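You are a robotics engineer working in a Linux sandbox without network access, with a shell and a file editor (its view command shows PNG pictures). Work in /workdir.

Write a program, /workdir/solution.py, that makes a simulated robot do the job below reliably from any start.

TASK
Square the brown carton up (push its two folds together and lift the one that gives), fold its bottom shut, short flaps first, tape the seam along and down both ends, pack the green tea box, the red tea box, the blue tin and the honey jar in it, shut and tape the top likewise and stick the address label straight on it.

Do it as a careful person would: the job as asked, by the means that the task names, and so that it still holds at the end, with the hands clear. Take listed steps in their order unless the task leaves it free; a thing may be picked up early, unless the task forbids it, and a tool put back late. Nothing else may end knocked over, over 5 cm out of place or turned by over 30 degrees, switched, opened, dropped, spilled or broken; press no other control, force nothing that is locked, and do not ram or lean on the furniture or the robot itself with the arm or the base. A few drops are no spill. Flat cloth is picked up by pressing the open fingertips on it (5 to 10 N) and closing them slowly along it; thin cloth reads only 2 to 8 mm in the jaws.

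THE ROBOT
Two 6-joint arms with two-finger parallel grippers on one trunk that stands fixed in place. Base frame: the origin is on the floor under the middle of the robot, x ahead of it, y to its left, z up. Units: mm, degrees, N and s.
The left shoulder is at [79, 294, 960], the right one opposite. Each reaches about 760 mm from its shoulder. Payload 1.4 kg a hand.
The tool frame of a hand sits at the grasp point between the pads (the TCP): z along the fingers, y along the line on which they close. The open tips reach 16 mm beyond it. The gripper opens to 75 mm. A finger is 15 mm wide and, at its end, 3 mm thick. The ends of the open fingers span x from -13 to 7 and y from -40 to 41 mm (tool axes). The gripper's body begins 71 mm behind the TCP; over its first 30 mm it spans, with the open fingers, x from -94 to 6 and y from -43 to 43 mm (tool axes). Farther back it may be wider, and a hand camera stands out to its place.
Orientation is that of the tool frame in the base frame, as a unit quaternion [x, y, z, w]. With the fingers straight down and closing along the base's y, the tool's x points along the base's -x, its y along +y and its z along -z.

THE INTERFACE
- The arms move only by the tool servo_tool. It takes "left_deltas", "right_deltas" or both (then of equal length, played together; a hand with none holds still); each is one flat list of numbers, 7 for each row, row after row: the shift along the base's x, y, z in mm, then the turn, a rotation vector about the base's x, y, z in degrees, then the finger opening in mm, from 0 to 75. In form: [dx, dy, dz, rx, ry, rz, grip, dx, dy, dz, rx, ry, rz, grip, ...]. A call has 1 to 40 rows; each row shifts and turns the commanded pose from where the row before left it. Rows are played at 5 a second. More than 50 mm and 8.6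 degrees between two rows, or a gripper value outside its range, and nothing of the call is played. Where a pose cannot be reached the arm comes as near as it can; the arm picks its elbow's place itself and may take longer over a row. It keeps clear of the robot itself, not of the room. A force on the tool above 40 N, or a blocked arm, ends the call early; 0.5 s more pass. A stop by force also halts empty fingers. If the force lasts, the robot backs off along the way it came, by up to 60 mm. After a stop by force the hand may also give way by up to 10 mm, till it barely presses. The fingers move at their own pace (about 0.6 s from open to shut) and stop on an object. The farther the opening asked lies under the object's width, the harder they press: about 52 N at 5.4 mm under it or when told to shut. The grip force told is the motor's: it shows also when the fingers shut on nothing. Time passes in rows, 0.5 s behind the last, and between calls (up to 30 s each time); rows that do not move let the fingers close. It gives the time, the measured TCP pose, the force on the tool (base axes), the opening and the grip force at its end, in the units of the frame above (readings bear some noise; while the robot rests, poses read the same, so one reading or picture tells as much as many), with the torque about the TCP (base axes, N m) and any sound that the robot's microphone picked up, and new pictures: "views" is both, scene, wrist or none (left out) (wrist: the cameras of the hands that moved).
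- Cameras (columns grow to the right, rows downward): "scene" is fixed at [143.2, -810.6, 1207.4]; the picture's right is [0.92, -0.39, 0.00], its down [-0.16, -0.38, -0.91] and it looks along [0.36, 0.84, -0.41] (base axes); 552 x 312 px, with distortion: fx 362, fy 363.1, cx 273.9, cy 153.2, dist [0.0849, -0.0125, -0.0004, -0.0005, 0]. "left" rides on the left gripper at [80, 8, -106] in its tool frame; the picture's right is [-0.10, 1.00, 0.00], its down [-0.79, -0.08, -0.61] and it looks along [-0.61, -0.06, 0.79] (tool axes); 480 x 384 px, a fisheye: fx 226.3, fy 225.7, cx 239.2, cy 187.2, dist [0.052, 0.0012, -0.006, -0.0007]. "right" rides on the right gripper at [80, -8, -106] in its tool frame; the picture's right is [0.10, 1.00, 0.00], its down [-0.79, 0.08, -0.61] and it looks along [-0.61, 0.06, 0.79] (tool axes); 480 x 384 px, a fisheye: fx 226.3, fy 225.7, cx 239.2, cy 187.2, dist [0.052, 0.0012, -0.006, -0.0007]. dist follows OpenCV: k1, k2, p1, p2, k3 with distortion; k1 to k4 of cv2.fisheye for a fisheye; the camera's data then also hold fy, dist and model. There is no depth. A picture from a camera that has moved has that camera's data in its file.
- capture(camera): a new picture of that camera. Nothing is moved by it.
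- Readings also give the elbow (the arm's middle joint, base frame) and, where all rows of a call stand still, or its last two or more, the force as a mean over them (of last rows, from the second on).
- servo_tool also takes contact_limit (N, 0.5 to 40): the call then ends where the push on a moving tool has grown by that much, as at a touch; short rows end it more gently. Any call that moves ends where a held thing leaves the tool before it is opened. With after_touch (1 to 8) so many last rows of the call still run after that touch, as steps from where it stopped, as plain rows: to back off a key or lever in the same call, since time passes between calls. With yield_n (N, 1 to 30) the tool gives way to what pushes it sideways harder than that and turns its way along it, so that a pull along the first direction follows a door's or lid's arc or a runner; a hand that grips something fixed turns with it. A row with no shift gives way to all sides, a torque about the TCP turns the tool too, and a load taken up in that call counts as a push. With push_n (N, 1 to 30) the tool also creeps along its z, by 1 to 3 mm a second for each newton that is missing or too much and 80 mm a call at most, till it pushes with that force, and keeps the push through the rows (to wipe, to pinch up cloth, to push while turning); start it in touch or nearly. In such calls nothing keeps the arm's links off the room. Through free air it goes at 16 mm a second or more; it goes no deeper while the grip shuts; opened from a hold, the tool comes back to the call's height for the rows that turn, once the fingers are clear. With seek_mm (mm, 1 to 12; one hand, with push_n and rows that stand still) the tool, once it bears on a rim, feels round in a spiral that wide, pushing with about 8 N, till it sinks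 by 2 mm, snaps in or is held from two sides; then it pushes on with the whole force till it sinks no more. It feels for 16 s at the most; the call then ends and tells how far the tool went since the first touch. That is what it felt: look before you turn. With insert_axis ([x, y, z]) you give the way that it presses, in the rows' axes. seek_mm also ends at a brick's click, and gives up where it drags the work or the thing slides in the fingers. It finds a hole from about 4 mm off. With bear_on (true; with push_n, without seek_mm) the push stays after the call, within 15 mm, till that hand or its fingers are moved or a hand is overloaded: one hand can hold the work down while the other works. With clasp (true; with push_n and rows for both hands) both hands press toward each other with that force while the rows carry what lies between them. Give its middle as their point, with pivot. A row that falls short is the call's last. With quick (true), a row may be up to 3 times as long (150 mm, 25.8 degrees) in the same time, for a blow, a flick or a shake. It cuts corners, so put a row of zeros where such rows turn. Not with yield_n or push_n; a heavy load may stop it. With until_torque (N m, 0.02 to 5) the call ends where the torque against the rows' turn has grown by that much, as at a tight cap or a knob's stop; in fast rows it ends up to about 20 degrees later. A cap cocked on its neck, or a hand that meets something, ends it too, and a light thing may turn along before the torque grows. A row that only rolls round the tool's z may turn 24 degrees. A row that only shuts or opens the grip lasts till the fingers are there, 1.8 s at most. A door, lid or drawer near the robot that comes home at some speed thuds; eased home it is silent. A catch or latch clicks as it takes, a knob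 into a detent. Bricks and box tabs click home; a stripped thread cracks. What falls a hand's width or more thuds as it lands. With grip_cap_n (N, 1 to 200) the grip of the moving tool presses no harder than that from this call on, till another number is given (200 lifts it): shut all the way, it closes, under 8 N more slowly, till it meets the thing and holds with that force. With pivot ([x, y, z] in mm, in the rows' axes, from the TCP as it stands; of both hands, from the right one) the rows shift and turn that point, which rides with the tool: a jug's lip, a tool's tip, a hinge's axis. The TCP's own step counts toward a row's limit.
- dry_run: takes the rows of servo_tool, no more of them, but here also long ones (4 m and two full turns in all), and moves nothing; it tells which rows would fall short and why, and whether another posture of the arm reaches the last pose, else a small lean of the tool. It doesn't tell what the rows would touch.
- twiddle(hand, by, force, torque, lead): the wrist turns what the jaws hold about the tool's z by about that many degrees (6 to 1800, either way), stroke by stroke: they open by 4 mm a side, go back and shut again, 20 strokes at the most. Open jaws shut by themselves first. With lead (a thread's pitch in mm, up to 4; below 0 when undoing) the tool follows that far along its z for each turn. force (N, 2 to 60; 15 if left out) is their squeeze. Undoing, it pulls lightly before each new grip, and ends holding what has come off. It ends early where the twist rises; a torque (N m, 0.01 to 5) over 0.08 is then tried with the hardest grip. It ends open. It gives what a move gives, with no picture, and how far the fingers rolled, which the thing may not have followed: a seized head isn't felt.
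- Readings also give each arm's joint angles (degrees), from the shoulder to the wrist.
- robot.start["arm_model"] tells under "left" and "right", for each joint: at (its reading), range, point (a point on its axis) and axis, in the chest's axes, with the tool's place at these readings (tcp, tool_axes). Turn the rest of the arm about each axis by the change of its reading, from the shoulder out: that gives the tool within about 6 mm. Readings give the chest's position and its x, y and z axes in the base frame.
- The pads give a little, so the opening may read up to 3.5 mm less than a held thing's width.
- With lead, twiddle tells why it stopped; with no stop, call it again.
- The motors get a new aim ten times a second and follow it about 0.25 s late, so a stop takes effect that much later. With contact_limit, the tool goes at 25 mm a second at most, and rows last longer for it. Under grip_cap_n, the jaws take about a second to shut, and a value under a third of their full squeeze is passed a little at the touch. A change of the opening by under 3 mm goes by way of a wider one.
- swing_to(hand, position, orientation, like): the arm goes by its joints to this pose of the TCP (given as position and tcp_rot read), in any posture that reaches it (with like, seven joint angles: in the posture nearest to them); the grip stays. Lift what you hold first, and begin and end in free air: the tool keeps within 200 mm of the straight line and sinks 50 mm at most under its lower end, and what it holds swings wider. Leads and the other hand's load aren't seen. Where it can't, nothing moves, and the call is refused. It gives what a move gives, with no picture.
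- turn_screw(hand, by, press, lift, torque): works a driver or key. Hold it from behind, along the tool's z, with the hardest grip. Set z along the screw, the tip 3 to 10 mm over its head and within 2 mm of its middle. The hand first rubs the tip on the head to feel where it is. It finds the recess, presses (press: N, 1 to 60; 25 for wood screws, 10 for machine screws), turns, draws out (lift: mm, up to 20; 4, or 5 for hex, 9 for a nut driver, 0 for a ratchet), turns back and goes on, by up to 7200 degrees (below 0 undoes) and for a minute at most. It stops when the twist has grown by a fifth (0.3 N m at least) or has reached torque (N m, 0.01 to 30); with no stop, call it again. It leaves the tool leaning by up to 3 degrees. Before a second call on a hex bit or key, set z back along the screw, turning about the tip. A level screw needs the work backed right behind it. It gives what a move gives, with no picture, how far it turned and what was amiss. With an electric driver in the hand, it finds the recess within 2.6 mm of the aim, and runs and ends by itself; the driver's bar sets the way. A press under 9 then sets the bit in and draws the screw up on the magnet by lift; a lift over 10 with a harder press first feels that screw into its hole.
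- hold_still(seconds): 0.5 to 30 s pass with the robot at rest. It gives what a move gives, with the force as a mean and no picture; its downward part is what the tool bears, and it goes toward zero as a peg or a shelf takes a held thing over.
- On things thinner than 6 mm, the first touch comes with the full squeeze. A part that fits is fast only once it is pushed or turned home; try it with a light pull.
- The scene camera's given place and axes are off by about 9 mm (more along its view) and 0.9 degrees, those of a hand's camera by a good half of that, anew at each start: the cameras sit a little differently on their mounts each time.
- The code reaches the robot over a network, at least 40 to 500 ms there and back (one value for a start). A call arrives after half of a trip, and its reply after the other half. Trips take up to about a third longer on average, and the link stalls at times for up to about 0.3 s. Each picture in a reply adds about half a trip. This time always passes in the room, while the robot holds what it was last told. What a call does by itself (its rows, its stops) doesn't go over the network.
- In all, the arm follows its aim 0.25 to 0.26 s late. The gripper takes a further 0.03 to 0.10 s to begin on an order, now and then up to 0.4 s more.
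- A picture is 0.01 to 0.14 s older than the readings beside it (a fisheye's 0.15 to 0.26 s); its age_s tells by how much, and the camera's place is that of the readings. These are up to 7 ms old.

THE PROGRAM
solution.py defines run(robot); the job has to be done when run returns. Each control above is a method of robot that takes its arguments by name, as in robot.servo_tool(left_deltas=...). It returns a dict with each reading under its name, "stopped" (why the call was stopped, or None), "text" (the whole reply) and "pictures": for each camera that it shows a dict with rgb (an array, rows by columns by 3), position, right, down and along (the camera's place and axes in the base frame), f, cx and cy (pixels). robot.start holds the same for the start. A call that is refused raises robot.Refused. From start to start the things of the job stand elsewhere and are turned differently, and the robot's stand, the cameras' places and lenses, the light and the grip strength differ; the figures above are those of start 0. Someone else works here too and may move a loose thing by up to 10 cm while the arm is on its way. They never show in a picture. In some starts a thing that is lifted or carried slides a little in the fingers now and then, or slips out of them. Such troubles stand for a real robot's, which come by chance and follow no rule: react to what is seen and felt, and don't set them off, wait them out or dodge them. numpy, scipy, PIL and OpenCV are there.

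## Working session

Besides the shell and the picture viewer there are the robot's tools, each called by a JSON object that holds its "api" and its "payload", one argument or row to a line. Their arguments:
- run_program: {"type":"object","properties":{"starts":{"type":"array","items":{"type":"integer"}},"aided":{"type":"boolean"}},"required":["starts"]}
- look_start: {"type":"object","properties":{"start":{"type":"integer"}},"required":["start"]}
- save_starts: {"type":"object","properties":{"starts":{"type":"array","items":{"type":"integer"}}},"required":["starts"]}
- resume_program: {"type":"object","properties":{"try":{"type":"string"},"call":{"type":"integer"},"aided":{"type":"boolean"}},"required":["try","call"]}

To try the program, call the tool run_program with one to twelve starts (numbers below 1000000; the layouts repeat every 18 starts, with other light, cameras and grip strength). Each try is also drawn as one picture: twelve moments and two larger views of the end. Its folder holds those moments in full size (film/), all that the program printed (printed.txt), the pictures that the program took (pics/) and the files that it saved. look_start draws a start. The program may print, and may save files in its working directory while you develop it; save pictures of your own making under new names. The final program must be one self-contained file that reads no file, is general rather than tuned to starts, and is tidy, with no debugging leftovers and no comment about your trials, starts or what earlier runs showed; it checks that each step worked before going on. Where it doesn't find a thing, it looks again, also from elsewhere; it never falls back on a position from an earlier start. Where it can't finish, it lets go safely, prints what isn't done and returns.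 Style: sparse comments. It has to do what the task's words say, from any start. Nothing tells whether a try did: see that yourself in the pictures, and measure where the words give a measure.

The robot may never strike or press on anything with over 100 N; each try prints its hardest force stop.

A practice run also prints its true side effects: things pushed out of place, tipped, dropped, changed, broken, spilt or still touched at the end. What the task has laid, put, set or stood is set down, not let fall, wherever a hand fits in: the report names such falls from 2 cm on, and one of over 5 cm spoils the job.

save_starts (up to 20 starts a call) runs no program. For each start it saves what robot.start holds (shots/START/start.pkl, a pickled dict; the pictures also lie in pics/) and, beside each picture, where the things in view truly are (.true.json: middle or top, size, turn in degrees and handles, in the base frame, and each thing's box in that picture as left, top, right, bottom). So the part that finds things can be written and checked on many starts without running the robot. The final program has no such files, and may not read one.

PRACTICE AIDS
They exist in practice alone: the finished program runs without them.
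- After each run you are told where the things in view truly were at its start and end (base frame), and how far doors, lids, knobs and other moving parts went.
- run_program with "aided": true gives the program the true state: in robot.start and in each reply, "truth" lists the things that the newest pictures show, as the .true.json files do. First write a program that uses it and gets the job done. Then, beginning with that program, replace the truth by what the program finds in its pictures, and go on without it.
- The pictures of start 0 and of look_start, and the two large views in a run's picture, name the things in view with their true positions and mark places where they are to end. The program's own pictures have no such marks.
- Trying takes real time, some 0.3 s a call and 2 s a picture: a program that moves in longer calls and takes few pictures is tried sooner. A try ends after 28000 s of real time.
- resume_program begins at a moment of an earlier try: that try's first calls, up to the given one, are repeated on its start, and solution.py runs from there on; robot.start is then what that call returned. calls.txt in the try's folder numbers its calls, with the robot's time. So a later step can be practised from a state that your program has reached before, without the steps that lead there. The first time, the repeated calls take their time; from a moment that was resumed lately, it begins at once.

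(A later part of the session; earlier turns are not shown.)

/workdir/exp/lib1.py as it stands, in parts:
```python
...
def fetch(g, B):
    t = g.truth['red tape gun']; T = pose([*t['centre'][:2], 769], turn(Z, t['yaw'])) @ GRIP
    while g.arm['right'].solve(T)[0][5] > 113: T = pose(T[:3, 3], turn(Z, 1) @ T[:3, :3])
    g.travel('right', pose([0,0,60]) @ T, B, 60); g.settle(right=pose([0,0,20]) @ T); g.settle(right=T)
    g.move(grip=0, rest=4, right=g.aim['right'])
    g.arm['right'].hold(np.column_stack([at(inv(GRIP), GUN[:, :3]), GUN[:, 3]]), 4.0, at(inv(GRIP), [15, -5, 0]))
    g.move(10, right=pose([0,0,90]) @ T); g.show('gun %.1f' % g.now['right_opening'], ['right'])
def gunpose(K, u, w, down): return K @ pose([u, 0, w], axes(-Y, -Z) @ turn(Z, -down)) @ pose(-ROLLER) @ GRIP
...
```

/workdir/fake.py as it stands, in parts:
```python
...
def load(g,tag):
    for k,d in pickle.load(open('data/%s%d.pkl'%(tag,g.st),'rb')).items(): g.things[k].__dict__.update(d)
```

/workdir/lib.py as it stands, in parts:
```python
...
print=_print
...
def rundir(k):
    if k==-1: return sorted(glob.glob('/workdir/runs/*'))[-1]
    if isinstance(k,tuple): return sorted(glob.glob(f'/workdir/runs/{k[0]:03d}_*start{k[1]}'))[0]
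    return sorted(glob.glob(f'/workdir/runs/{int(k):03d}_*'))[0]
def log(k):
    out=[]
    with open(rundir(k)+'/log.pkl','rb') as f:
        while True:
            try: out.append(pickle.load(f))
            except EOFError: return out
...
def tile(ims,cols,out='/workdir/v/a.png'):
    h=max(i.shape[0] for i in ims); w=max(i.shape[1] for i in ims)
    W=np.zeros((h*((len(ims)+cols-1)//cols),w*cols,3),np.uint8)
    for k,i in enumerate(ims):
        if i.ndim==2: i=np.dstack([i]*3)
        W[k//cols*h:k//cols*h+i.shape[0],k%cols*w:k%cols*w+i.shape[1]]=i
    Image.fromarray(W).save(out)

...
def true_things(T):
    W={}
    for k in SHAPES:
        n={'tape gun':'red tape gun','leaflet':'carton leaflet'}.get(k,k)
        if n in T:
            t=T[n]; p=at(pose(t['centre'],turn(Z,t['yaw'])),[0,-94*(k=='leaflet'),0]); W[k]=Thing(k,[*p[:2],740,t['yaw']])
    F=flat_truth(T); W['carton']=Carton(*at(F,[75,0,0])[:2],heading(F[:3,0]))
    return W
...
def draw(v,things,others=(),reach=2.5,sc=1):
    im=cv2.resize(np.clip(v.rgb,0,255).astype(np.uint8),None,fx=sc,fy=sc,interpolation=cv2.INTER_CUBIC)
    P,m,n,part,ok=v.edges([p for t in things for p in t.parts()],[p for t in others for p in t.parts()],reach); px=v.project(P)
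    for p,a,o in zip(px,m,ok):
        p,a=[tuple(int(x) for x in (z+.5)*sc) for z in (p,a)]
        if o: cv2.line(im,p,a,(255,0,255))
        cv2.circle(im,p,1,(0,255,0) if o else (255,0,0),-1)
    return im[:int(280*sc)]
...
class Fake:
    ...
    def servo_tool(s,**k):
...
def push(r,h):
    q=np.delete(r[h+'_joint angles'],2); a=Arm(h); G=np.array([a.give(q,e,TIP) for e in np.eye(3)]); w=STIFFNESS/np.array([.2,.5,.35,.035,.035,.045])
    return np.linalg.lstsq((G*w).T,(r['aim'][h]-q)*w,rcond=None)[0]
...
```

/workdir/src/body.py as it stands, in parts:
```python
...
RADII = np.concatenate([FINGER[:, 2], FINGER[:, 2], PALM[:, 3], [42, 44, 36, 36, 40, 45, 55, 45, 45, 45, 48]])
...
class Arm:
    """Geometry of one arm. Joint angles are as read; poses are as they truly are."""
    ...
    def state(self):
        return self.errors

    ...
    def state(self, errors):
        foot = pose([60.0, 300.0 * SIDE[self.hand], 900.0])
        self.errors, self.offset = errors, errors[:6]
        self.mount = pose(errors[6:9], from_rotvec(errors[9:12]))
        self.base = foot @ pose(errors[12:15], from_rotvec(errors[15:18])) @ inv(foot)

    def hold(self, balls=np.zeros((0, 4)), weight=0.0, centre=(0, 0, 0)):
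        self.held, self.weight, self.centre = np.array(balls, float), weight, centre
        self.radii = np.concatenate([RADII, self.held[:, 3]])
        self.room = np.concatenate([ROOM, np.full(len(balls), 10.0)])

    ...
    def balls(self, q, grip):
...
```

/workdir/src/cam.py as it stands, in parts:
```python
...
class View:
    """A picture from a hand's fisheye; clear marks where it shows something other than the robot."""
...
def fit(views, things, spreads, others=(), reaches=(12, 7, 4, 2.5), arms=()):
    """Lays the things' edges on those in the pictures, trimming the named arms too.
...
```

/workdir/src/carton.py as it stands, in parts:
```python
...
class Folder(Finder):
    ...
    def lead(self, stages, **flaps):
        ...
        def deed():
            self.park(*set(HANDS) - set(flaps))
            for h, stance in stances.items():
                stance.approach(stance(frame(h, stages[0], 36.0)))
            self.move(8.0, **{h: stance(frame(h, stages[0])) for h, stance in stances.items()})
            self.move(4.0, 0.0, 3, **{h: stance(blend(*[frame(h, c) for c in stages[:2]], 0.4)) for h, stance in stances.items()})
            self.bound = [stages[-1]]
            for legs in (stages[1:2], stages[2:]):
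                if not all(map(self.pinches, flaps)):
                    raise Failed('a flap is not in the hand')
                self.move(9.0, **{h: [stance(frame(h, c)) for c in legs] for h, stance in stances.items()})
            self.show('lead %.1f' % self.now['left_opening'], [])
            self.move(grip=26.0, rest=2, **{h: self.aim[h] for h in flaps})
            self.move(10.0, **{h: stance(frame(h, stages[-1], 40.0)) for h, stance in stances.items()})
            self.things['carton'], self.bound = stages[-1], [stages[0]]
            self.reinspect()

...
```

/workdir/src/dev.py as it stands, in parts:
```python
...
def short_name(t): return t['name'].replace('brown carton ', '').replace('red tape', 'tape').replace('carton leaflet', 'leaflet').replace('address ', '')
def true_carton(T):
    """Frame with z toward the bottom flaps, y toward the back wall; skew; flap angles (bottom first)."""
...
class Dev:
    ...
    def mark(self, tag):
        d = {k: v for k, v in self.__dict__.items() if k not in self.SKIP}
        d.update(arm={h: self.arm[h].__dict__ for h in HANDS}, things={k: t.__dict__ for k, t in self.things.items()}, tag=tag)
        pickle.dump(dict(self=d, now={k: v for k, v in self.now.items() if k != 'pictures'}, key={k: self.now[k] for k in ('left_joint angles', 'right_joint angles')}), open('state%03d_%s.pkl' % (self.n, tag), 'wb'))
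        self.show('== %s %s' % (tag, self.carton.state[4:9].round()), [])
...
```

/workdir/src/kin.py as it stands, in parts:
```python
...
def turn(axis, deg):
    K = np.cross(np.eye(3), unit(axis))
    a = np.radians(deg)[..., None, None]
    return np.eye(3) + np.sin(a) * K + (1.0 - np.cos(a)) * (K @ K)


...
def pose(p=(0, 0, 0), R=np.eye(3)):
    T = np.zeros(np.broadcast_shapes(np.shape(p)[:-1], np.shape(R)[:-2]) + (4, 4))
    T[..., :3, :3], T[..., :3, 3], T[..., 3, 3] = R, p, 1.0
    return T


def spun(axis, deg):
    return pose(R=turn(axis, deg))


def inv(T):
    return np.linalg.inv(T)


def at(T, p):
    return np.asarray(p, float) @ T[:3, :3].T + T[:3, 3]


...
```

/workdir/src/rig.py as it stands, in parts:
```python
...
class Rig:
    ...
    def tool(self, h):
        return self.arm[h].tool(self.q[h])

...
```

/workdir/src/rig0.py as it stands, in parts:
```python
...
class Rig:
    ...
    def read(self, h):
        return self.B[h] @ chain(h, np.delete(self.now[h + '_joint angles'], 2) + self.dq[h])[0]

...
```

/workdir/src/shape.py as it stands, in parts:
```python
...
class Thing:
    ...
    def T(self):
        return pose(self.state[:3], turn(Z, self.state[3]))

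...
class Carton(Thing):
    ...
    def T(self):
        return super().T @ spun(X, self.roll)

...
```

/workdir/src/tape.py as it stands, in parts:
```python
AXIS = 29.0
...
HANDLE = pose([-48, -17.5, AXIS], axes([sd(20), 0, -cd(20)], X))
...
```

```bash
cd /workdir && cat > t.py <<'E'
from lib import *
import re
once=1
for st in (26,30,31,40,45,51):
    L={r['n']:r for r in log((66,st))}
    ns=[int(m.group(1)) for m in re.finditer(r'#(\d+) t\d+ 122 7 ',open(rundir((66,st))+'/out.txt').read())]
    for n in ns:
        s='%d #%d op%.1f'%(st,n,L[n]['right_opening'])
        for m in (n+1,n+11):
            r=L[m]; T={short_name(t):t for t in r['truth']}; K,_=true_carton(T)
            if K[2,2]<0: K=K@spun(X,180)
            g=T.get('tape gun')
            if g and once: print(g); once=0
            s+=' '+'.r'['rip' in [w for l in r['text'].split('\n') if l.startswith('heard') for w in l.replace(',',' ').split()]]
            if g: s+=str(at(inv(K),g['centre']))+str(g.get('size'))+str(g.get('tilt'))
            s+=' F'+str(push(r,'right')@K[:3,:3])
        print(s,np.delete(L[n]['right_joint angles'],2).round(), L[n]['left_opening'],L[n]['left_grip_force'])
        v=[v for v in sorted(glob.glob(rundir((66,st))+'/view*r.pkl')) if int(v[-8:-5])<n][-1]; print('     ',pickle.load(open(v,'rb'))['arm']['errors'][:12])
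E
python3 t.py
```

```text
{'name': 'red tape gun', 'centre': [565.0, -298.0, 1032.0], 'size': [307.0, 125.0, 58.0], 'yaw': 7.0, 'tilt': 90, 'foot_top_z': [878.0, 1186.0], 'handles': [[554.0, -285.0, 1125.0]]}
26 #269 op21.9 r[175.    2.  166.1][307.0, 125.0, 58.0]90 F[-5.9 -1.8 -0.4] r[ 98.2   3.3 207. ][307.0, 125.0, 58.0]90 F[-0.4  1.7 -7.1] [-10.  14.  94.  13.  44. -22.] 20.7 3.0
      [-0.4  0.9 -0.3 -1.  -1.8 -0.6  4.2 -2.6 13.5  0.2 -0.2 -0.1]
26 #635 op21.9 .[174.5   0.2 164.1][307.0, 125.0, 58.0]91 F[-5.8 -2.  -1.6] r[120.2   1.5 207. ][307.0, 125.0, 58.0]90 F[-0.2  1.6 -7.1] [-13.  16. 108.  -2.  42. -24.] 20.2 3.0
      [-0.4  0.9 -0.3 -1.  -1.8 -0.6  4.2 -2.6 13.5  0.2 -0.2 -0.1]
30 #301 op21.6 r[174.5   2.9 165.2][307.0, 125.0, 58.0]93 F[-5.8 -3.1 -0.6] r[ 94.4   2.4 207. ][307.0, 125.0, 58.0]93 F[ 0.   1.1 -6.3] [-14.   0. 109.   8.  42. -20.] 20.8 2.4
      [ 0.   0.1  0.   1.9  1.1 -1.3  3.5 -5.7 -7.4  0.2 -0.1 -0.1]
30 #626 op21.6 .[174.8   5.2 162. ][307.0, 125.0, 58.0]95 F[-5.4 -1.7 -1. ] .[121.2   6.4 207.9][307.0, 125.0, 58.0]95 F[-0.2  2.4 -7.9] [-15.   2. 124. -10.  43. -20.] 20.4 0.7
      [ 0.   0.1  0.   1.9  1.1 -1.3  3.5 -5.7 -7.4  0.2 -0.1 -0.1]
31 #260 op21.8 r[175.4  -2.7 164.1][307.0, 125.0, 58.0]90 F[-5.3 -1.5 -1.1] r[ 96.3  -1.7 206. ][307.0, 125.0, 58.0]90 F[ 0.2  2.6 -7.1] [-14.   1. 108.   9.  44. -20.] 20.2 1.5
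      [ 0.1  0.5 -0.1 -0.  -0.6 -1.8 -3.9  3.3  3.1  0.5  0.2  0.1]
31 #618 op21.8 r[173.4  -2.7 168.1][307.0, 125.0, 58.0]91 F[-6.2 -4.7 -0.1] r[ 95.4  -4.5 206. ][307.0, 125.0, 58.0]90 F[-0.2  0.3 -6.3] [-17.   1. 126.  -8.  42. -21.] 20.5 2.2
      [ 0.1  0.5 -0.1 -0.  -0.6 -1.8 -3.9  3.3  3.1  0.5  0.2  0.1]
40 #299 op21.8 .[174.6   2.9 166. ][307.0, 125.0, 58.0]95 F[-6.  -3.   0.4] .[ 95.8   3.7 207. ][307.0, 125.0, 58.0]95 F[-0.1  3.4 -7.8] [-12.  -8. 117.  10.  50. -18.] 20.4 2.5
      [-0.2  0.3  0.3 -2.8 -2.6 -1.4  3.7 -0.2 -7.  -0.2  0.3  0. ]
40 #404 op21.8 r[173.8   0.3 163. ][307.0, 125.0, 58.0]90 F[-5.9 -3.6  0.3] r[122.7   0.  207.9][307.0, 125.0, 58.0]90 F[-0.5  0.8 -7.1] [-12.  -7. 116.  11.  48. -19.] 21.0 3.0
      [-0.2  0.3  0.3 -2.8 -2.6 -1.4  3.7 -0.2 -7.  -0.2  0.3  0. ]
40 #777 op21.8 .[173.4  -0.3 164.9][307.0, 125.0, 58.0]91 F[-6.3 -3.6  0. ] .[135.8  -4.6 209.1][307.0, 125.0, 58.0]90 F[-10.3  -1.9  -3.1] [-15.  -4. 130.  -6.  46. -21.] 23.2 24.2
      [-0.2  0.3  0.3 -2.8 -2.6 -1.4  3.7 -0.2 -7.  -0.2  0.3  0. ]
45 #301 op21.8 .[174.5  -2.7 165. ][307.0, 125.0, 58.0]90 F[-6.4 -2.9 -1. ] r[121.3  -0.2 207. ][307.0, 125.0, 58.0]90 F[-0.2  0.2 -5.7] [-29.  -3. 109.  17.  37. -28.] 20.5 1.6
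      [-0.1  0.7  0.1  1.3 -2.2 -2.3 -2.5  1.9 -5.9 -0.1 -0.3 -0.1]
45 #399 op21.8 .[173.8  -2.4 168. ][307.0, 125.0, 58.0]91 F[-6.8 -3.7 -0.8] r[118.2  -1.9 206.9][307.0, 125.0, 58.0]90 F[-0.7 -1.4 -4.9] [-29.  -3. 110.  17.  37. -28.] 20.5 1.9
      [-0.1  0.7  0.1  1.3 -2.2 -2.3 -2.5  1.9 -5.9 -0.1 -0.3 -0.1]
45 #499 op21.8 r[172.9  -3.6 168. ][307.0, 125.0, 58.0]91 F[-6.5 -2.7 -1. ] r[ 93.5  -3.6 205.9][307.0, 125.0, 58.0]90 F[-0.   1.2 -6.2] [-28.  -3. 110.  17.  37. -29.] 20.5 1.8
      [-0.1  0.7  0.1  1.3 -2.2 -2.3 -2.5  1.9 -5.9 -0.1 -0.3 -0.1]
51 #279 op21.8 r[174.2  -0.2 163.2][307.0, 125.0, 58.0]90 F[-6.3 -4.6  0.1] r[ 95.   -0.7 207. ][307.0, 125.0, 58.0]91 F[-0.1  0.7 -6.7] [-12.   1. 108.   8.  46. -23.] 20.4 2.2
      [ -0.1   0.6   0.2   1.   -1.1   1.7   0.7   3.1 -11.9   0.2   0.6   0.2]
51 #653 op21.8 r[175.3  -2.  165.1][307.0, 125.0, 58.0]91 F[-5.8 -2.3 -0.8] r[ 97.8  -2.3 207. ][307.0, 125.0, 58.0]90 F[-0.7  0.4 -6.7] [-15.   2. 124.  -8.  44. -24.] 21.0 3.1
      [ -0.1   0.6   0.2   1.   -1.1   1.7   0.7   3.1 -11.9   0.2   0.6   0.2]
```

```bash
cd /workdir && sed -n '28,203p' src/cam.py; sed -n '1,200p' src/find.py | awk '/def view/,/def survey/' | head -60; sed -n '/def park/,$p' src/find.py
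```

```text
def sample(image, px):
    flat = px.reshape(-1, px.shape[-2], 2).astype(np.float32)
    found = [cv2.remap(image, flat[k:k + 30000], None, cv2.INTER_LINEAR) for k in range(0, len(flat), 30000)]
    return np.concatenate(found).reshape(px.shape[:-1] + image.shape[2:])


class View:
    """A picture from a hand's fisheye; clear marks where it shows something other than the robot."""

    def __init__(self, pic, arm, q, balls, radii):
        self.arm, self.q = arm, q
        self.raw = cv2.GaussianBlur(np.asarray(pic['rgb'], np.float32), (0, 0), 0.6)
        self.f = np.array([pic['f'], pic['fy']], float)
        self.c = np.array([pic['cx'], pic['cy']], float)
        self.k = np.r_[pic['dist'][::-1], 1.0]
        R = Rot.from_matrix(np.column_stack([pic['right'], pic['down'], pic['along']])).as_matrix()
        self.lens = inv(chain(arm.hand, q)[0]) @ pose(pic['position'], R)
        self.T = self.place()
        rows, columns = self.raw.shape[:2]
        px = np.stack(np.meshgrid(np.arange(1.5, columns, 4), np.arange(1.5, rows, 4)), -1)
        way = balls - self.T[:3, 3]
        far = np.linalg.norm(way, axis=1)
        seen = far > radii + 45.0
        hidden = (self.rays(px) @ way[seen].T > np.sqrt(far[seen] ** 2 - (radii[seen] + 7.0) ** 2)).any(-1)
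        clear = ~hidden & (np.linalg.norm(px - self.c, axis=-1) < 1.08 * self.f[0]) & (px[..., 1] < 0.72 * rows)
        clear = cv2.erode(clear.astype(np.float32), None, borderValue=0)
        self.clear = cv2.resize(clear, (columns, rows), interpolation=cv2.INTER_NEAREST)

    def place(self):
        return self.arm.tool(self.q) @ self.lens @ self.arm.mount

    @property
    def rgb(self):
        return self.raw * self.arm.gain

    def project(self, P):
        p = at(inv(self.T), P)
        r = np.hypot(p[..., 0], p[..., 1]) + 1e-9
        a = np.minimum(np.arctan2(r, p[..., 2]), 1.6)
        return p[..., :2] * (a * np.polyval(self.k, a * a) / r)[..., None] * self.f + self.c

    def rays(self, px):
        d = (px - self.c) / self.f
        a = bent = np.linalg.norm(d, axis=-1, keepdims=True) + 1e-9
        for _ in range(6):
            a = bent / np.polyval(self.k, a * a)
        return np.concatenate([d / bent * np.sin(a), np.cos(a)], -1) @ self.T[:3, :3].T

    def rims(self, parts, others, inset):
        """Unhidden points on the rims of the faces turned to the camera, with the directions out of and along
        the rim, their parts and colours, and whether the same colour lies behind them."""
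        eye, found = self.T[:3, 3], [np.zeros((0, 11))]
        for k, (T, prism) in enumerate(parts):
            facing = unit(at(inv(T), eye) - prism.corners.mean(0))[2]
            if prism.colour is not None and abs(facing) > 0.2:
                P = at(T, prism.rim + Z * (prism.high if facing > 0 else prism.low))
                out = prism.out @ T[:3, :3].T
                found.append(np.column_stack([P, out, np.cross(T[:3, 2], out), np.full((len(P), 2), (k, prism.colour))]))
        P, out, along, tags = np.split(np.vstack(found), [3, 6, 9], 1)
        part, colour = tags.T.astype(int)
        rays = P + np.array([0.0, -inset, inset])[:, None, None] * out - eye
        far = np.linalg.norm(rays, axis=-1)
        depth = np.array([prism.cast(at(inv(T), eye), rays / far[..., None] @ T[:3, :3]) for T, prism in [*parts, *others]])
        met = np.array([prism.colour for _, prism in [*parts, *others]])[depth.argmin(0)]
        behind, own = depth.min(0) - far, depth.argmin(0) == part
        alike = np.isfinite(behind[2]) & (met[2] == colour) & ~own[2]
        keep = (behind[0] > -1.5) & own[1] & (behind[2] > np.where(alike, 8.0, -12.0))
        return [a[keep] for a in (P, out, along, part, colour, alike)]

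    def edges(self, parts, others, reach):
        """For rim points of the parts, the edge that the picture shows within reach pixels."""
        rims = self.rims(parts, others, 3.0)
        shown = sample(self.clear, self.project(rims[0])) > 0.9 if len(rims[0]) else []
        P, out, along, part, colour, alike = [a[shown] for a in rims]
        px = self.project(P)
        normal = (self.project(P + along) - px)[:, ::-1] * [1, -1]
        normal *= np.sign(((self.project(P + out) - px) * normal).sum(1))[:, None] / (np.hypot(*normal.T)[:, None] + 1e-9)
        if not len(P):
            return P, px, normal, part, np.zeros(0, bool)
        s = np.arange(-reach - 4.0, reach + 4.1, 0.5)
        rgb = sample(self.rgb, px[:, None] + s[:, None] * normal[:, None])
        slope = gaussian_filter1d(rgb, 1.6, axis=1, order=1)
        slope = np.linalg.norm(slope - 0.6 * slope.mean(-1, keepdims=True), axis=-1)
        like = np.zeros(slope.shape)
        for c in np.unique(colour):
            like[colour == c] = gaussian_filter1d(likeness(rgb[colour == c], c), 2.0, axis=1)
        score = np.sqrt(slope) * np.roll(like, 5, 1) * (1.0 - np.where(alike, 0.2, 0.8)[:, None] * np.roll(like, -6, 1))
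        score *= (slope >= np.roll(slope, 1, 1)) & (slope > np.roll(slope, -1, 1)) & (np.abs(s) <= reach)
        i, k = np.arange(len(P)), (score * (1.0 - 0.5 * (s / reach) ** 2)).argmax(1).clip(1, len(s) - 2)
        a, b, c = slope[i, k - 1], slope[i, k], slope[i, k + 1]
        off = s[k] + 0.25 * np.clip((a - c) / (a - 2 * b + c - 1e-6), -1, 1)
        return P, px + off[:, None] * normal, normal, part, (score[i, k] > 0.6) & (b > 1.8)


def motions(frames, count, step=0.05):
    """How frames move in the base frame with each of count numbers."""
    back = inv(frames(np.zeros(count)))
    return np.array([(frames(step * e) @ back - np.eye(4))[..., :3, :] / step for e in np.eye(count)])


def fit(views, things, spreads, others=(), reaches=(12, 7, 4, 2.5), arms=()):
    """Lays the things' edges on those in the pictures, trimming the named arms too.

    Returns for each thing the share and the number of its rim points in sight that then lie on an edge.
    """
    owners = [*things, *arms]
    spreads = [np.array(s, float) for s in spreads] + [DOUBT] * len(arms)
    free = [np.flatnonzero(s) for s in spreads]
    ends = np.cumsum([0] + [len(f) for f in free])
    means = [t.state.copy() for t in things] + [USUAL] * len(arms)
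    x = np.concatenate([((o.state - m)[f] / s[f]) for o, m, s, f in zip(owners, means, spreads, free)])
    hiding = [part for thing in others for part in thing.parts()]

    def nudged(n, d=0.0):
        state = means[n].copy()
        state[free[n]] += (x[ends[n]:ends[n + 1]] + d) * spreads[n][free[n]]
        owners[n].state = state
        return owners[n]

    for reach in reaches:
        moves = [motions(lambda d: np.array([T for T, _ in nudged(n, d).parts()]), len(free[n]), 0.01) for n in range(len(things))]
        lists = [nudged(n).parts() for n in range(len(things))]
        first = np.cumsum([0] + [len(parts) for parts in lists])
        rows, misses, whose, good = [], [], [], []
        for view in views:
            P, found, normal, part, ok = view.edges(sum(lists, []), hiding, reach)
            px = view.project(P)
            slope = ((view.project(P + np.eye(3)[:, None]) - px) * normal).sum(-1).T
            P = np.column_stack([P, np.ones(len(P))])
            J, owner = np.zeros((len(P), len(x))), np.searchsorted(first, part, 'right') - 1
            for n, move in enumerate(moves):
                m = owner == n
                J[m, ends[n]:ends[n + 1]] = np.einsum('pa,jpab,pb->pj', slope[m], move[:, part[m] - first[n]], P[m])
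            if view.arm in arms:
                n = owners.index(view.arm)
                move = motions(lambda d: nudged(n, d) and view.place(), len(free[n]), 0.01)
                J[:, ends[n]:ends[n + 1]] = -np.einsum('pa,jab,pb->pj', slope, move, P)
                nudged(n)
            rows.append(J), misses.append(((px - found) * normal).sum(1)), whose.append(owner), good.append(ok)
        J, miss, whose, good = map(np.concatenate, (rows, misses, whose, good))
        step = np.zeros(len(x))
        for scale in np.geomspace(reach, 0.25 * reach, 6):
            weight = good / (1.0 + ((miss + J @ step) / scale) ** 2) / (1.0 + 0.25 * reach) ** 2
            step = -np.linalg.solve((J.T * weight) @ J + np.eye(len(x)), (J.T * weight) @ miss + x)
        x += step
        for n in range(len(owners)):
            nudged(n)
        for view in views:
            view.T = view.place()
    close = good & (np.abs(miss + J @ step) < 1.6)
    fit.last = (J, miss + J @ step, good, x, np.concatenate([np.full(len(r), k) for k, r in enumerate(rows)]), whose)
    return [(close[whose == n].sum() / ((whose == n).sum() + 3.0), close[whose == n].sum()) for n in range(len(things))]


def search(views, thing, xs, ys, turns, inset, taken):
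    """Shifts and turns the thing to where its colours best fill its outline, and tells how well they do."""
    shifts = grid(xs, ys, [0.0], turns)
    centre, parts = thing.state[:3], thing.parts()
    total, count = np.zeros(len(shifts)), np.zeros(len(shifts))
    for view in views:
        P, out, _, _, colour, alike = view.rims(parts, (), inset)
        P, out, colour = [a[~alike][::1 + (~alike).sum() // 50] for a in (P, out, colour)]
        for c in np.unique(colour):
            probes = np.vstack([P[colour == c] + s * inset * out[colour == c] for s in (-1, 1)]) - centre
            image = np.dstack([cv2.GaussianBlur(likeness(view.rgb, c), (0, 0), 1.5), view.clear])
            seen = np.concatenate([sample(image, view.project(probes @ turn(Z, -s[:, 3]) + (centre + s[:, :3])[:, None]))
                                   for s in np.array_split(shifts, 1 + len(shifts) // 4000)])
            inner, outer = np.split(seen, 2, 1)
            weight = inner[..., 1] * outer[..., 1] / len(P)
            total += (weight * inner[..., 0] * (1.0 - 0.8 * outer[..., 0])).sum(1)
            count += weight.sum(1)
    score = total / (count + 0.25 + 0.05 * len(views))
    for spot in taken:
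        score *= np.linalg.norm(centre[:2] + shifts[:, :2] - spot, axis=1) > 40.0
    thing.state = thing.state + np.pad(shifts[score.argmax()], (0, len(thing.state) - 4))
    return score.max()
    def view(self, h):
        shapes = [self.shape(hand) for hand in HANDS]
        return View(self.now['pictures'][h], self.arm[h], self.q[h], *map(np.concatenate, zip(*shapes)))

    def look(self, h, target, distance=280.0, towards=Z):
        self.travel(h, self.vantage(h, target, distance, towards))
        self.jaws(h, 75.0, views='wrist')
        self.idle[h] = self.aim[h]
        return self.view(h)

    def locate(self, views, thing, ranges, grain):
        """Searches round where the thing is thought to be, coarsely and then finely."""
        size = max(np.linalg.norm(at(T, prism.corners)[:, :2] - thing.state[:2], axis=1).max() for T, prism in thing.parts())
        steps = np.array([grain, grain, np.degrees(1.5 * grain / size)])
        taken = [t.state[:2] for t in self.others(thing.name) if t.name in GOODS and thing.name in GOODS]
        for fineness in (1.0, 0.4):
            tried = [np.linspace(-r, r, 1 + 2 * int(np.ceil(r / s / fineness))) for r, s in zip(ranges, steps)]
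            score = search(views, thing, *tried, max(4.0, 0.8 * fineness * grain), taken)
            ranges = np.minimum(ranges, 1.6 * steps)
        return score

    def find(self, name, views):
        """Searches the thing's whole part of the table, with more pictures from other sides if need be."""
        h, (x, y, yaw), ranges, grain = WHERE[name]
        views = [view for view in views if view.arm.hand == h or name in ('carton', 'leaflet')]
        for side in (None, -0.5 * X + 0.4 * Y, -0.5 * X - 0.4 * Y):
            if side is not None:
                self.park(other(h))
                views = [self.look(h, [*spot, TABLE], 330.0, Z + side) for spot in OVERVIEW[h]]
            thing = Carton(x, y, yaw) if name == 'carton' else Thing(name, [x, y, TABLE, yaw])
            if views and self.locate(views, thing, ranges, grain) > (0.38 if name in GOODS else 0.24):
                self.things[name] = thing
                return thing
        raise Failed(f'the {name} is not to be seen')

    def match(self, views, guesses, spread, enough):
        """The first of the guesses that can be fitted to the pictures, near where it stands or else farther off."""
        name, tried = guesses[0].name, []
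        grain, turns = (WHERE[name][3], WHERE[name][2][2]) if name in WHERE else (12, 45)
        widest = (280, 280, min(3 * turns, 180))
        for ranges in (None, (30, 30, min(turns, 10)), (120, 120, turns), widest):
            for guess in guesses[:1] if ranges is widest else guesses:
                thing = guess.changed(guess.state)
                if ranges:
                    self.locate(views, thing, ranges, grain)
                share, count = fit(views, [thing], [spread], self.others(name), (14, 9, 6, 4, 2.5))[0]
                tried.append((share * (count >= 7), thing))
                if tried[-1][0] > enough + 0.2:
                    return thing
        share, thing = max(tried, key=lambda t: t[0])
        return thing if share > enough else None

    def review(self, guesses, hands, spread=None, enough=0.4, distance=230.0):
        """Looks at a thing again, from elsewhere if need be, and notes how it stands now."""
        name, centre = guesses[0].name, guesses[0].state[:3]
        for wider, side in ((1.0, -0.2 * X), (1.4, -0.6 * X), (1.4, 0.3 * X)):
            views = []
            for h in sorted(hands, key=lambda h: np.linalg.norm(self.tool(h)[:3, 3] - centre)):
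                for lean in ([0.6 * SIDE[h]] if len(hands) > 1 else [0.4, -0.2]):
                    views.append(self.look(h, centre, wider * distance, Z + side + lean * Y))
    def park(self, *hands):
        for h in hands:
            if np.abs(self.aim[h] - PARK).max() > 0.1:
                self.travel(h, PARK)

    def travel(self, h, goal, grip=None, **options):
        """Moves the other hand out of the way first, if it is idle and in the way."""
        goal, rest = goal if np.ndim(goal) == 1 else self.reach(h, goal), other(h)
        if self.aim[rest] is self.idle.get(rest):
            if self.arm[h].clearance(np.linspace(self.aim[h], goal, 12)[4:], 75.0, [], other=self.shape(rest)).min() < 4.0:
                self.idle = {}
                self.park(rest)
        super().travel(h, goal, grip, **options)

    def view(self, h):
        shapes = [self.shape(hand) for hand in HANDS]
        return View(self.now['pictures'][h], self.arm[h], self.q[h], *map(np.concatenate, zip(*shapes)))

    def look(self, h, target, distance=280.0, towards=Z):
        self.travel(h, self.vantage(h, target, distance, towards))
        self.jaws(h, 75.0, views='wrist')
        self.idle[h] = self.aim[h]
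        return self.view(h)

    def locate(self, views, thing, ranges, grain):
        """Searches round where the thing is thought to be, coarsely and then finely."""
        size = max(np.linalg.norm(at(T, prism.corners)[:, :2] - thing.state[:2], axis=1).max() for T, prism in thing.parts())
        steps = np.array([grain, grain, np.degrees(1.5 * grain / size)])
        taken = [t.state[:2] for t in self.others(thing.name) if t.name in GOODS and thing.name in GOODS]
        for fineness in (1.0, 0.4):
            tried = [np.linspace(-r, r, 1 + 2 * int(np.ceil(r / s / fineness))) for r, s in zip(ranges, steps)]
            score = search(views, thing, *tried, max(4.0, 0.8 * fineness * grain), taken)
            ranges = np.minimum(ranges, 1.6 * steps)
        return score

    def find(self, name, views):
        """Searches the thing's whole part of the table, with more pictures from other sides if need be."""
        h, (x, y, yaw), ranges, grain = WHERE[name]
        views = [view for view in views if view.arm.hand == h or name in ('carton', 'leaflet')]
        for side in (None, -0.5 * X + 0.4 * Y, -0.5 * X - 0.4 * Y):
            if side is not None:
                self.park(other(h))
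                views = [self.look(h, [*spot, TABLE], 330.0, Z + side) for spot in OVERVIEW[h]]
            thing = Carton(x, y, yaw) if name == 'carton' else Thing(name, [x, y, TABLE, yaw])
            if views and self.locate(views, thing, ranges, grain) > (0.38 if name in GOODS else 0.24):
                self.things[name] = thing
                return thing
        raise Failed(f'the {name} is not to be seen')

    def match(self, views, guesses, spread, enough):
        """The first of the guesses that can be fitted to the pictures, near where it stands or else farther off."""
        name, tried = guesses[0].name, []
        grain, turns = (WHERE[name][3], WHERE[name][2][2]) if name in WHERE else (12, 45)
        widest = (280, 280, min(3 * turns, 180))
        for ranges in (None, (30, 30, min(turns, 10)), (120, 120, turns), widest):
            for guess in guesses[:1] if ranges is widest else guesses:
                thing = guess.changed(guess.state)
                if ranges:
                    self.locate(views, thing, ranges, grain)
                share, count = fit(views, [thing], [spread], self.others(name), (14, 9, 6, 4, 2.5))[0]
                tried.append((share * (count >= 7), thing))
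                if tried[-1][0] > enough + 0.2:
                    return thing
        share, thing = max(tried, key=lambda t: t[0])
        return thing if share > enough else None

    def review(self, guesses, hands, spread=None, enough=0.4, distance=230.0):
        """Looks at a thing again, from elsewhere if need be, and notes how it stands now."""
        name, centre = guesses[0].name, guesses[0].state[:3]
        for wider, side in ((1.0, -0.2 * X), (1.4, -0.6 * X), (1.4, 0.3 * X)):
            views = []
            for h in sorted(hands, key=lambda h: np.linalg.norm(self.tool(h)[:3, 3] - centre)):
                for lean in ([0.6 * SIDE[h]] if len(hands) > 1 else [0.4, -0.2]):
                    views.append(self.look(h, centre, wider * distance, Z + side + lean * Y))
            thing = self.match(views, guesses, spread or slack(guesses[0]), enough)
            if thing:
                self.things[name] = thing
                return thing
        raise Failed(f'the {name} is not where it should be')

    def unmoved(self, h, name, enough=0.4):
        """Looks from where the hand hovers, notes the thing's place and tells whether that is much as before."""
        before = self.things[name]
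        self.jaws(h, self.grip[h], views='wrist')
        thing = self.match([self.view(h)], [before], slack(before), enough)
        if thing and np.abs(thing.state - before.state).max() < 8.0:
            self.things[name] = thing
            return True
        self.review([thing or before], [h], enough=enough)
        return False

    def survey(self):
        """Finds everything, and gauges both arms on it."""
        high, views, arms = [self.view(h) for h in HANDS], [], list(self.arm.values())
        for h in HANDS:
            self.park(other(h))
            high += [self.look(h, [*spot, TABLE], 330.0) for spot in OVERVIEW[h]]
            for q in GAUGING[h]:
                self.travel(h, np.array(q, float), views='wrist', rest=2, step=40.0)
                views.append(self.view(h))
        views += high
        tint(views)
        carton = self.find('carton', high)
        for used, reaches in ((high, (25, 18, 12, 8)), (views, (20, 14, 9, 6, 4))):
            balance(views, carton)
            fit(used, [carton], [slack(carton)], (), reaches, arms)
        balance(views, carton)
        for name in list(WHERE)[1:]:
            self.find(name, high)
        things, leaflet = self.others('leaflet'), self.things['leaflet']
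        if fit(views, things, [slack(t) for t in things], [leaflet], (7, 4, 2.5, 2.5), arms)[0][0] < 0.6:
            raise Failed('the pictures of the carton do not agree')
        fit(views, [leaflet], [slack(leaflet)], things, (10, 6, 4))
        self.edge = table_edge(high, [b for thing in things for b in thing.boxes()])
```

```bash
cd /workdir && for r in 041 042 043 045 053 054 055; do for d in runs/${r}_*; do echo $d $(ls $d/pics 2>/dev/null| grep right.png | tr '\n' ' ' | sed 's/_right.png//g' | cut -c1-150); done; done; sed -n '1,27p' src/cam.py; grep -n "def slack" -A6 src/find.py
```

```text
runs/041_start1 175
runs/042_start1
runs/043_start1
runs/045_start1 230
runs/053_start1 046 086 099
runs/054_start1 104
runs/055_start1 150 189 191 193 260 275 290


CARD_RGB = np.array([160.0, 127.0, 89.0])
FINGER_RGB = np.array([1.083, 1.0, 0.9])
COLOURS = {  # hue, its half range, least and most saturation, least and most brightness
    TEAL: (180, 60, 0.025, 0.3, 45, 210),
    CARD: (-57, 13, 0.27, 0.56, 28, 300),
    GREEN: (-135, 27, 0.13, 2.0, 20, 300),
    RED: (-8, 22, 0.22, 2.0, 30, 300),
    GOLD: (-84, 19, 0.2, 2.0, 85, 300),
    BLUE: (125, 28, 0.17, 2.0, 12, 150),
    WHITE: (0, 999, -1.0, 0.17, 165, 300),
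    DARK: (0, 999, -1.0, 0.12, 1, 88),
    TAPE: (-63, 14, 0.55, 2.0, 35, 300),
}


def likeness(rgb, colour):
    hue, half, pale, deep, dim, bright = COLOURS[colour]
    r, g, b = np.moveaxis(np.log(rgb + 10.0), -1, 0)
    tint, depth, light = heading([r - g, b - g]), np.hypot(r - g, b - g), np.log(rgb.max(-1) + 1.0)
    inside = np.min([(half - np.abs(wrap(tint - hue))) / 8.0, (depth - pale) / 0.05, (deep - depth) / 0.05,
                     (light - np.log(dim)) / 0.25, (np.log(bright) - light) / 0.25], 0)
    glare = 0.6 * (rgb.min(-1) > 190) * (colour in (GREEN, RED, GOLD))
    return np.maximum(np.clip(0.5 + inside, 0, 1), glare).astype(np.float32)


26:def slack(thing):
27-    return [15.0, 15.0, 0.0, 6.0 * (thing.name not in GOODS[2:])]
28-
29-
30-def tint(views):
31-    """Sets each camera's gains roughly by the colour of its own fingers."""
32-    P = grid((-35, -25, -15), (-37, 37), (-60, -50, -40))
```

```bash
cd /workdir && cat > solution.py <<'E'
import pickle
def run(robot):
    out=[]
    for row in ([0,0,0,0,0,0,0],[10,-15,40,0,0,0,0],[0,-30,30,0,0,0,0]):
        out.append(robot.servo_tool(right_deltas=row+[0]*14,views='wrist'))
    pickle.dump(out,open('gun.pkl','wb'))
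E
```

```text
(no output)
```

{"api": "resume_program", "payload": {
  "try": "066_start40",
  "call": 298,
  "aided": true
}}

```text
start 40: the program ran to its end; ended at 787 s after 3 calls; force stops 0; side effects: parcel back bottom is still touched; parcel front bottom is still touched; tape gun is still touched; picture: runs/067_start40/film.png
truly, at the start (base frame, mm): brown carton middle [288.0, -143.0, 742.0], turned -72.0 degrees; green tea box middle [371.0, 51.0, 760.0], turned 12.0 degrees; brown carton inside top [246.0, -156.0, 818.0], turned -72.0 degrees; red tea box middle [265.0, 202.0, 760.0], turned -172.0 degrees; blue tin middle [397.0, 150.0, 760.0], turned 157.0 degrees; honey jar middle [342.0, 324.0, 760.0], turned -33.0 degrees; address label middle [536.0, 156.0, 815.0], turned -96.0 degrees; brown carton left wall middle [277.0, -109.0, 748.0], turned to 2.0 degrees (shut 90.0, open 0.0); brown carton left top flap middle [358.0, -83.0, 748.0], turned to 0.0 degrees (shut 90.0, open 0.0); brown carton front top flap middle [373.0, -115.0, 742.0], turned to 0.0 degrees (shut 90.0, open 0.0); brown carton left bottom flap middle [197.0, -136.0, 748.0], turned to 0.0 degrees (shut 90.0, open 0.0); brown carton front bottom flap middle [204.0, -170.0, 742.0], turned to 0.0 degrees (shut 90.0, open 0.0); brown carton back wall middle [335.0, -285.0, 751.0], turned to 178.0 degrees (shut 90.0, open 0.0); brown carton back top flap middle [420.0, -257.0, 751.0], turned to 0.0 degrees (shut 90.0, open 0.0); brown carton back bottom flap middle [251.0, -313.0, 751.0], turned to 0.0 degrees (shut 90.0, open 0.0); carton leaflet middle [620.0, -157.0, 873.0], turned -98.0 degrees
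truly, at the end (base frame, mm): brown carton middle [309.0, -203.0, 866.0], turned -57.0 degrees; green tea box middle [372.0, 56.0, 760.0], turned 9.0 degrees; brown carton inside top [373.0, -161.0, 911.0], turned -57.0 degrees; red tea box middle [265.0, 202.0, 760.0], turned -172.0 degrees; blue tin middle [397.0, 150.0, 760.0], turned 157.0 degrees; honey jar middle [342.0, 324.0, 760.0], turned -33.0 degrees; address label middle [536.0, 156.0, 815.0], turned -96.0 degrees; brown carton back bottom flap middle [405.0, -140.0, 917.0], turned to 90.3 degrees (shut 90.0, open 0.0); brown carton front bottom flap middle [340.0, -182.0, 917.0], turned to 90.3 degrees (shut 90.0, open 0.0); brown carton left bottom flap middle [332.0, -100.0, 912.0], turned to 92.1 degrees (shut 90.0, open 0.0); red tape gun middle [495.0, -363.0, 1094.0], turned 21.0 degrees; brown carton right bottom flap middle [414.0, -223.0, 913.0], turned to 90.0 degrees (shut 90.0, open 0.0); brown carton back wall middle [437.0, -119.0, 866.0], turned to 90.4 degrees (shut 90.0, open 0.0); brown carton left wall middle [311.0, -68.0, 866.0], turned to 89.6 degrees (shut 90.0, open 0.0); brown carton right wall middle [435.0, -254.0, 866.0], turned to 89.6 degrees (shut 90.0, open 0.0); brown carton back top flap middle [436.0, -120.0, 778.0], turned to 1.5 degrees (shut 90.0, open 0.0)
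truly, parts that move: brown carton left wall turns from 90 (shut) to 0 (open) degrees: 2 at the start, 2 to 135 on the way, 89.6 at the end; brown carton left top flap turns from 90 (shut) to 0 (open) degrees: 0 at the start, 0 to 0 on the way, 0 at the end; brown carton front top flap turns from 90 (shut) to 0 (open) degrees: 0 at the start, 0 to 2.7 on the way, 1.2 at the end; brown carton left bottom flap turns from 90 (shut) to 0 (open) degrees: 0 at the start, 0 to 152.6 on the way, 92.1 at the end; brown carton front bottom flap turns from 90 (shut) to 0 (open) degrees: 0 at the start, -2.9 to 90.3 on the way, 90.3 at the end; brown carton back wall turns from 90 (shut) to 0 (open) degrees: 178 at the start, 45 to 178 on the way, 90.4 at the end; brown carton back top flap turns from 90 (shut) to 0 (open) degrees: 0 at the start, -0.5 to 1.6 on the way, 1.5 at the end; brown carton back bottom flap turns from 90 (shut) to 0 (open) degrees: 0 at the start, -10 to 90.3 on the way, 90.3 at the end
```

{"api": "resume_program", "payload": {
  "try": "066_start26",
  "call": 268,
  "aided": true
}}

```text
start 26: the program ran to its end; ended at 714 s after 3 calls; force stops 0; side effects: parcel back bottom is still touched; parcel front bottom is still touched; tape gun is still touched; picture: runs/068_start26/film.png
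truly, at the start (base frame, mm): brown carton middle [441.0, -113.0, 742.0], turned -85.0 degrees; green tea box middle [540.0, 236.0, 760.0], turned -21.0 degrees; brown carton inside top [396.0, -117.0, 818.0], turned -85.0 degrees; red tea box middle [454.0, 88.0, 760.0], turned -79.0 degrees; blue tin middle [591.0, 52.0, 760.0], turned 122.0 degrees; honey jar middle [435.0, 220.0, 760.0], turned -70.0 degrees; address label middle [727.0, 74.0, 815.0], turned -114.0 degrees; brown carton left bottom flap middle [353.0, -86.0, 748.0], turned to 0.0 degrees (shut 90.0, open 0.0); brown carton front bottom flap middle [352.0, -121.0, 742.0], turned to 0.0 degrees (shut 90.0, open 0.0); brown carton left wall middle [437.0, -78.0, 748.0], turned to 2.0 degrees (shut 90.0, open 0.0); brown carton back bottom flap middle [366.0, -271.0, 751.0], turned to 0.0 degrees (shut 90.0, open 0.0); brown carton left top flap middle [522.0, -71.0, 748.0], turned to 0.0 degrees (shut 90.0, open 0.0); brown carton right bottom flap middle [373.0, -305.0, 744.0], turned to -0.0 degrees (shut 90.0, open 0.0); brown carton back wall middle [454.0, -263.0, 751.0], turned to 178.0 degrees (shut 90.0, open 0.0); brown carton front top flap middle [529.0, -105.0, 742.0], turned to 0.0 degrees (shut 90.0, open 0.0); brown carton right wall middle [457.0, -298.0, 744.0], turned to 2.0 degrees (shut 90.0, open 0.0)
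truly, at the end (base frame, mm): brown carton middle [391.0, -216.0, 866.0], turned -49.0 degrees; green tea box middle [540.0, 236.0, 760.0], turned -21.0 degrees; brown carton inside top [449.0, -166.0, 911.0], turned -49.0 degrees; red tea box middle [454.0, 88.0, 760.0], turned -79.0 degrees; blue tin middle [591.0, 53.0, 760.0], turned 123.0 degrees; honey jar middle [435.0, 220.0, 760.0], turned -70.0 degrees; address label middle [727.0, 74.0, 815.0], turned -114.0 degrees; brown carton left bottom flap middle [401.0, -110.0, 911.0], turned to 93.3 degrees (shut 90.0, open 0.0); brown carton back bottom flap middle [479.0, -141.0, 917.0], turned to 90.3 degrees (shut 90.0, open 0.0); brown carton front bottom flap middle [420.0, -191.0, 917.0], turned to 90.3 degrees (shut 90.0, open 0.0); red tape gun middle [590.0, -350.0, 1092.0], turned 10.0 degrees; brown carton left wall middle [377.0, -81.0, 866.0], turned to 89.5 degrees (shut 90.0, open 0.0); brown carton back wall middle [508.0, -117.0, 866.0], turned to 90.5 degrees (shut 90.0, open 0.0); brown carton right bottom flap middle [498.0, -222.0, 913.0], turned to 90.0 degrees (shut 90.0, open 0.0); brown carton left top flap middle [377.0, -82.0, 781.0], turned to 0.5 degrees (shut 90.0, open 0.0); brown carton right wall middle [522.0, -251.0, 866.0], turned to 89.5 degrees (shut 90.0, open 0.0)
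truly, parts that move: brown carton left bottom flap turns from 90 (shut) to 0 (open) degrees: 0 at the start, 0 to 154.4 on the way, 93.3 at the end; brown carton front bottom flap turns from 90 (shut) to 0 (open) degrees: 0 at the start, -3.5 to 90.3 on the way, 90.3 at the end; brown carton left wall turns from 90 (shut) to 0 (open) degrees: 2 at the start, 2 to 135 on the way, 89.5 at the end; brown carton back bottom flap turns from 90 (shut) to 0 (open) degrees: 0 at the start, -7.9 to 90.3 on the way, 90.3 at the end; brown carton left top flap turns from 90 (shut) to 0 (open) degrees: 0 at the start, 0 to 0.6 on the way, 0.5 at the end; brown carton right bottom flap turns from 90 (shut) to 0 (open) degrees: -0 at the start, -0.1 to 101.3 on the way, 90 at the end; brown carton back wall turns from 90 (shut) to 0 (open) degrees: 178 at the start, 45 to 178 on the way, 90.5 at the end; brown carton front top flap turns from 90 (shut) to 0 (open) degrees: 0 at the start, 0 to 1.4 on the way, 0.6 at the end
```

```bash
cd /workdir && cat > t4.py <<'E'
from lib import *
class Gripped(Thing):
    def __init__(self, tool):
        super().__init__('tape gun', np.zeros(4)); self.tool = tool
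    @property
    def grasp(self): return HANDLE @ pose(self.state[:3], turn(Y, self.state[3]))
    @property
    def T(self): return self.tool @ inv(self.grasp)
ims=[]
for k,st in ((67,40),(68,26)):
    e=pickle.load(open(glob.glob(rundir((66,st))+'/state*s4.pkl')[0],'rb'))['self']; arm=Arm('right'); arm.__dict__.update(e['arm']['right'])
    arm.hold(np.zeros((0,4)),4.0,at(inv(HANDLE), [15, -5, AXIS]))
    for i,r in enumerate(pickle.load(open(rundir(k)+'/gun.pkl','rb'))):
        q=np.delete(r['right_joint angles'],2); v=View(r['pictures']['right'],arm,q,arm.balls(q,22),RADII)
        g=Gripped(arm.tool(q)); t0=np.degrees(np.arccos(g.T[2,2]))
        if i==0: ims.append(draw(v,[g],reach=20))
        s=fit([v],[g],[[5,5,5,6]],(),(25,18,12,8,5,3))
        if i==0: ims.append(draw(v,[g],reach=3))
        print(st,[t['tilt'] for t in r['truth'] if 'gun' in t['name']],'%.1f %.1f'%(t0,np.degrees(np.arccos(g.T[2,2]))),g.state,s)
tile(ims,2)
E
python3 t4.py
```

```text
40 [95] 90.0 95.0 [ 0.4  0.7 -0.4  5. ] [(0.8780487804878049, 36)]
40 [96] 90.6 95.7 [ 0.7  0.3 -0.5  5.1] [(0.8536585365853658, 35)]
40 [96] 91.0 95.9 [ 0.3 -0.1 -0.7  4.9] [(0.8780487804878049, 36)]
26 [90] 89.9 90.6 [-1.7 -0.4 -0.5  0.8] [(0.8484848484848485, 28)]
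26 [91] 90.5 91.1 [-2.8 -0.  -0.3  0.6] [(0.8484848484848485, 28)]
26 [91] 90.5 91.2 [-2.7 -0.1 -0.3  0.7] [(0.8484848484848485, 28)]
```

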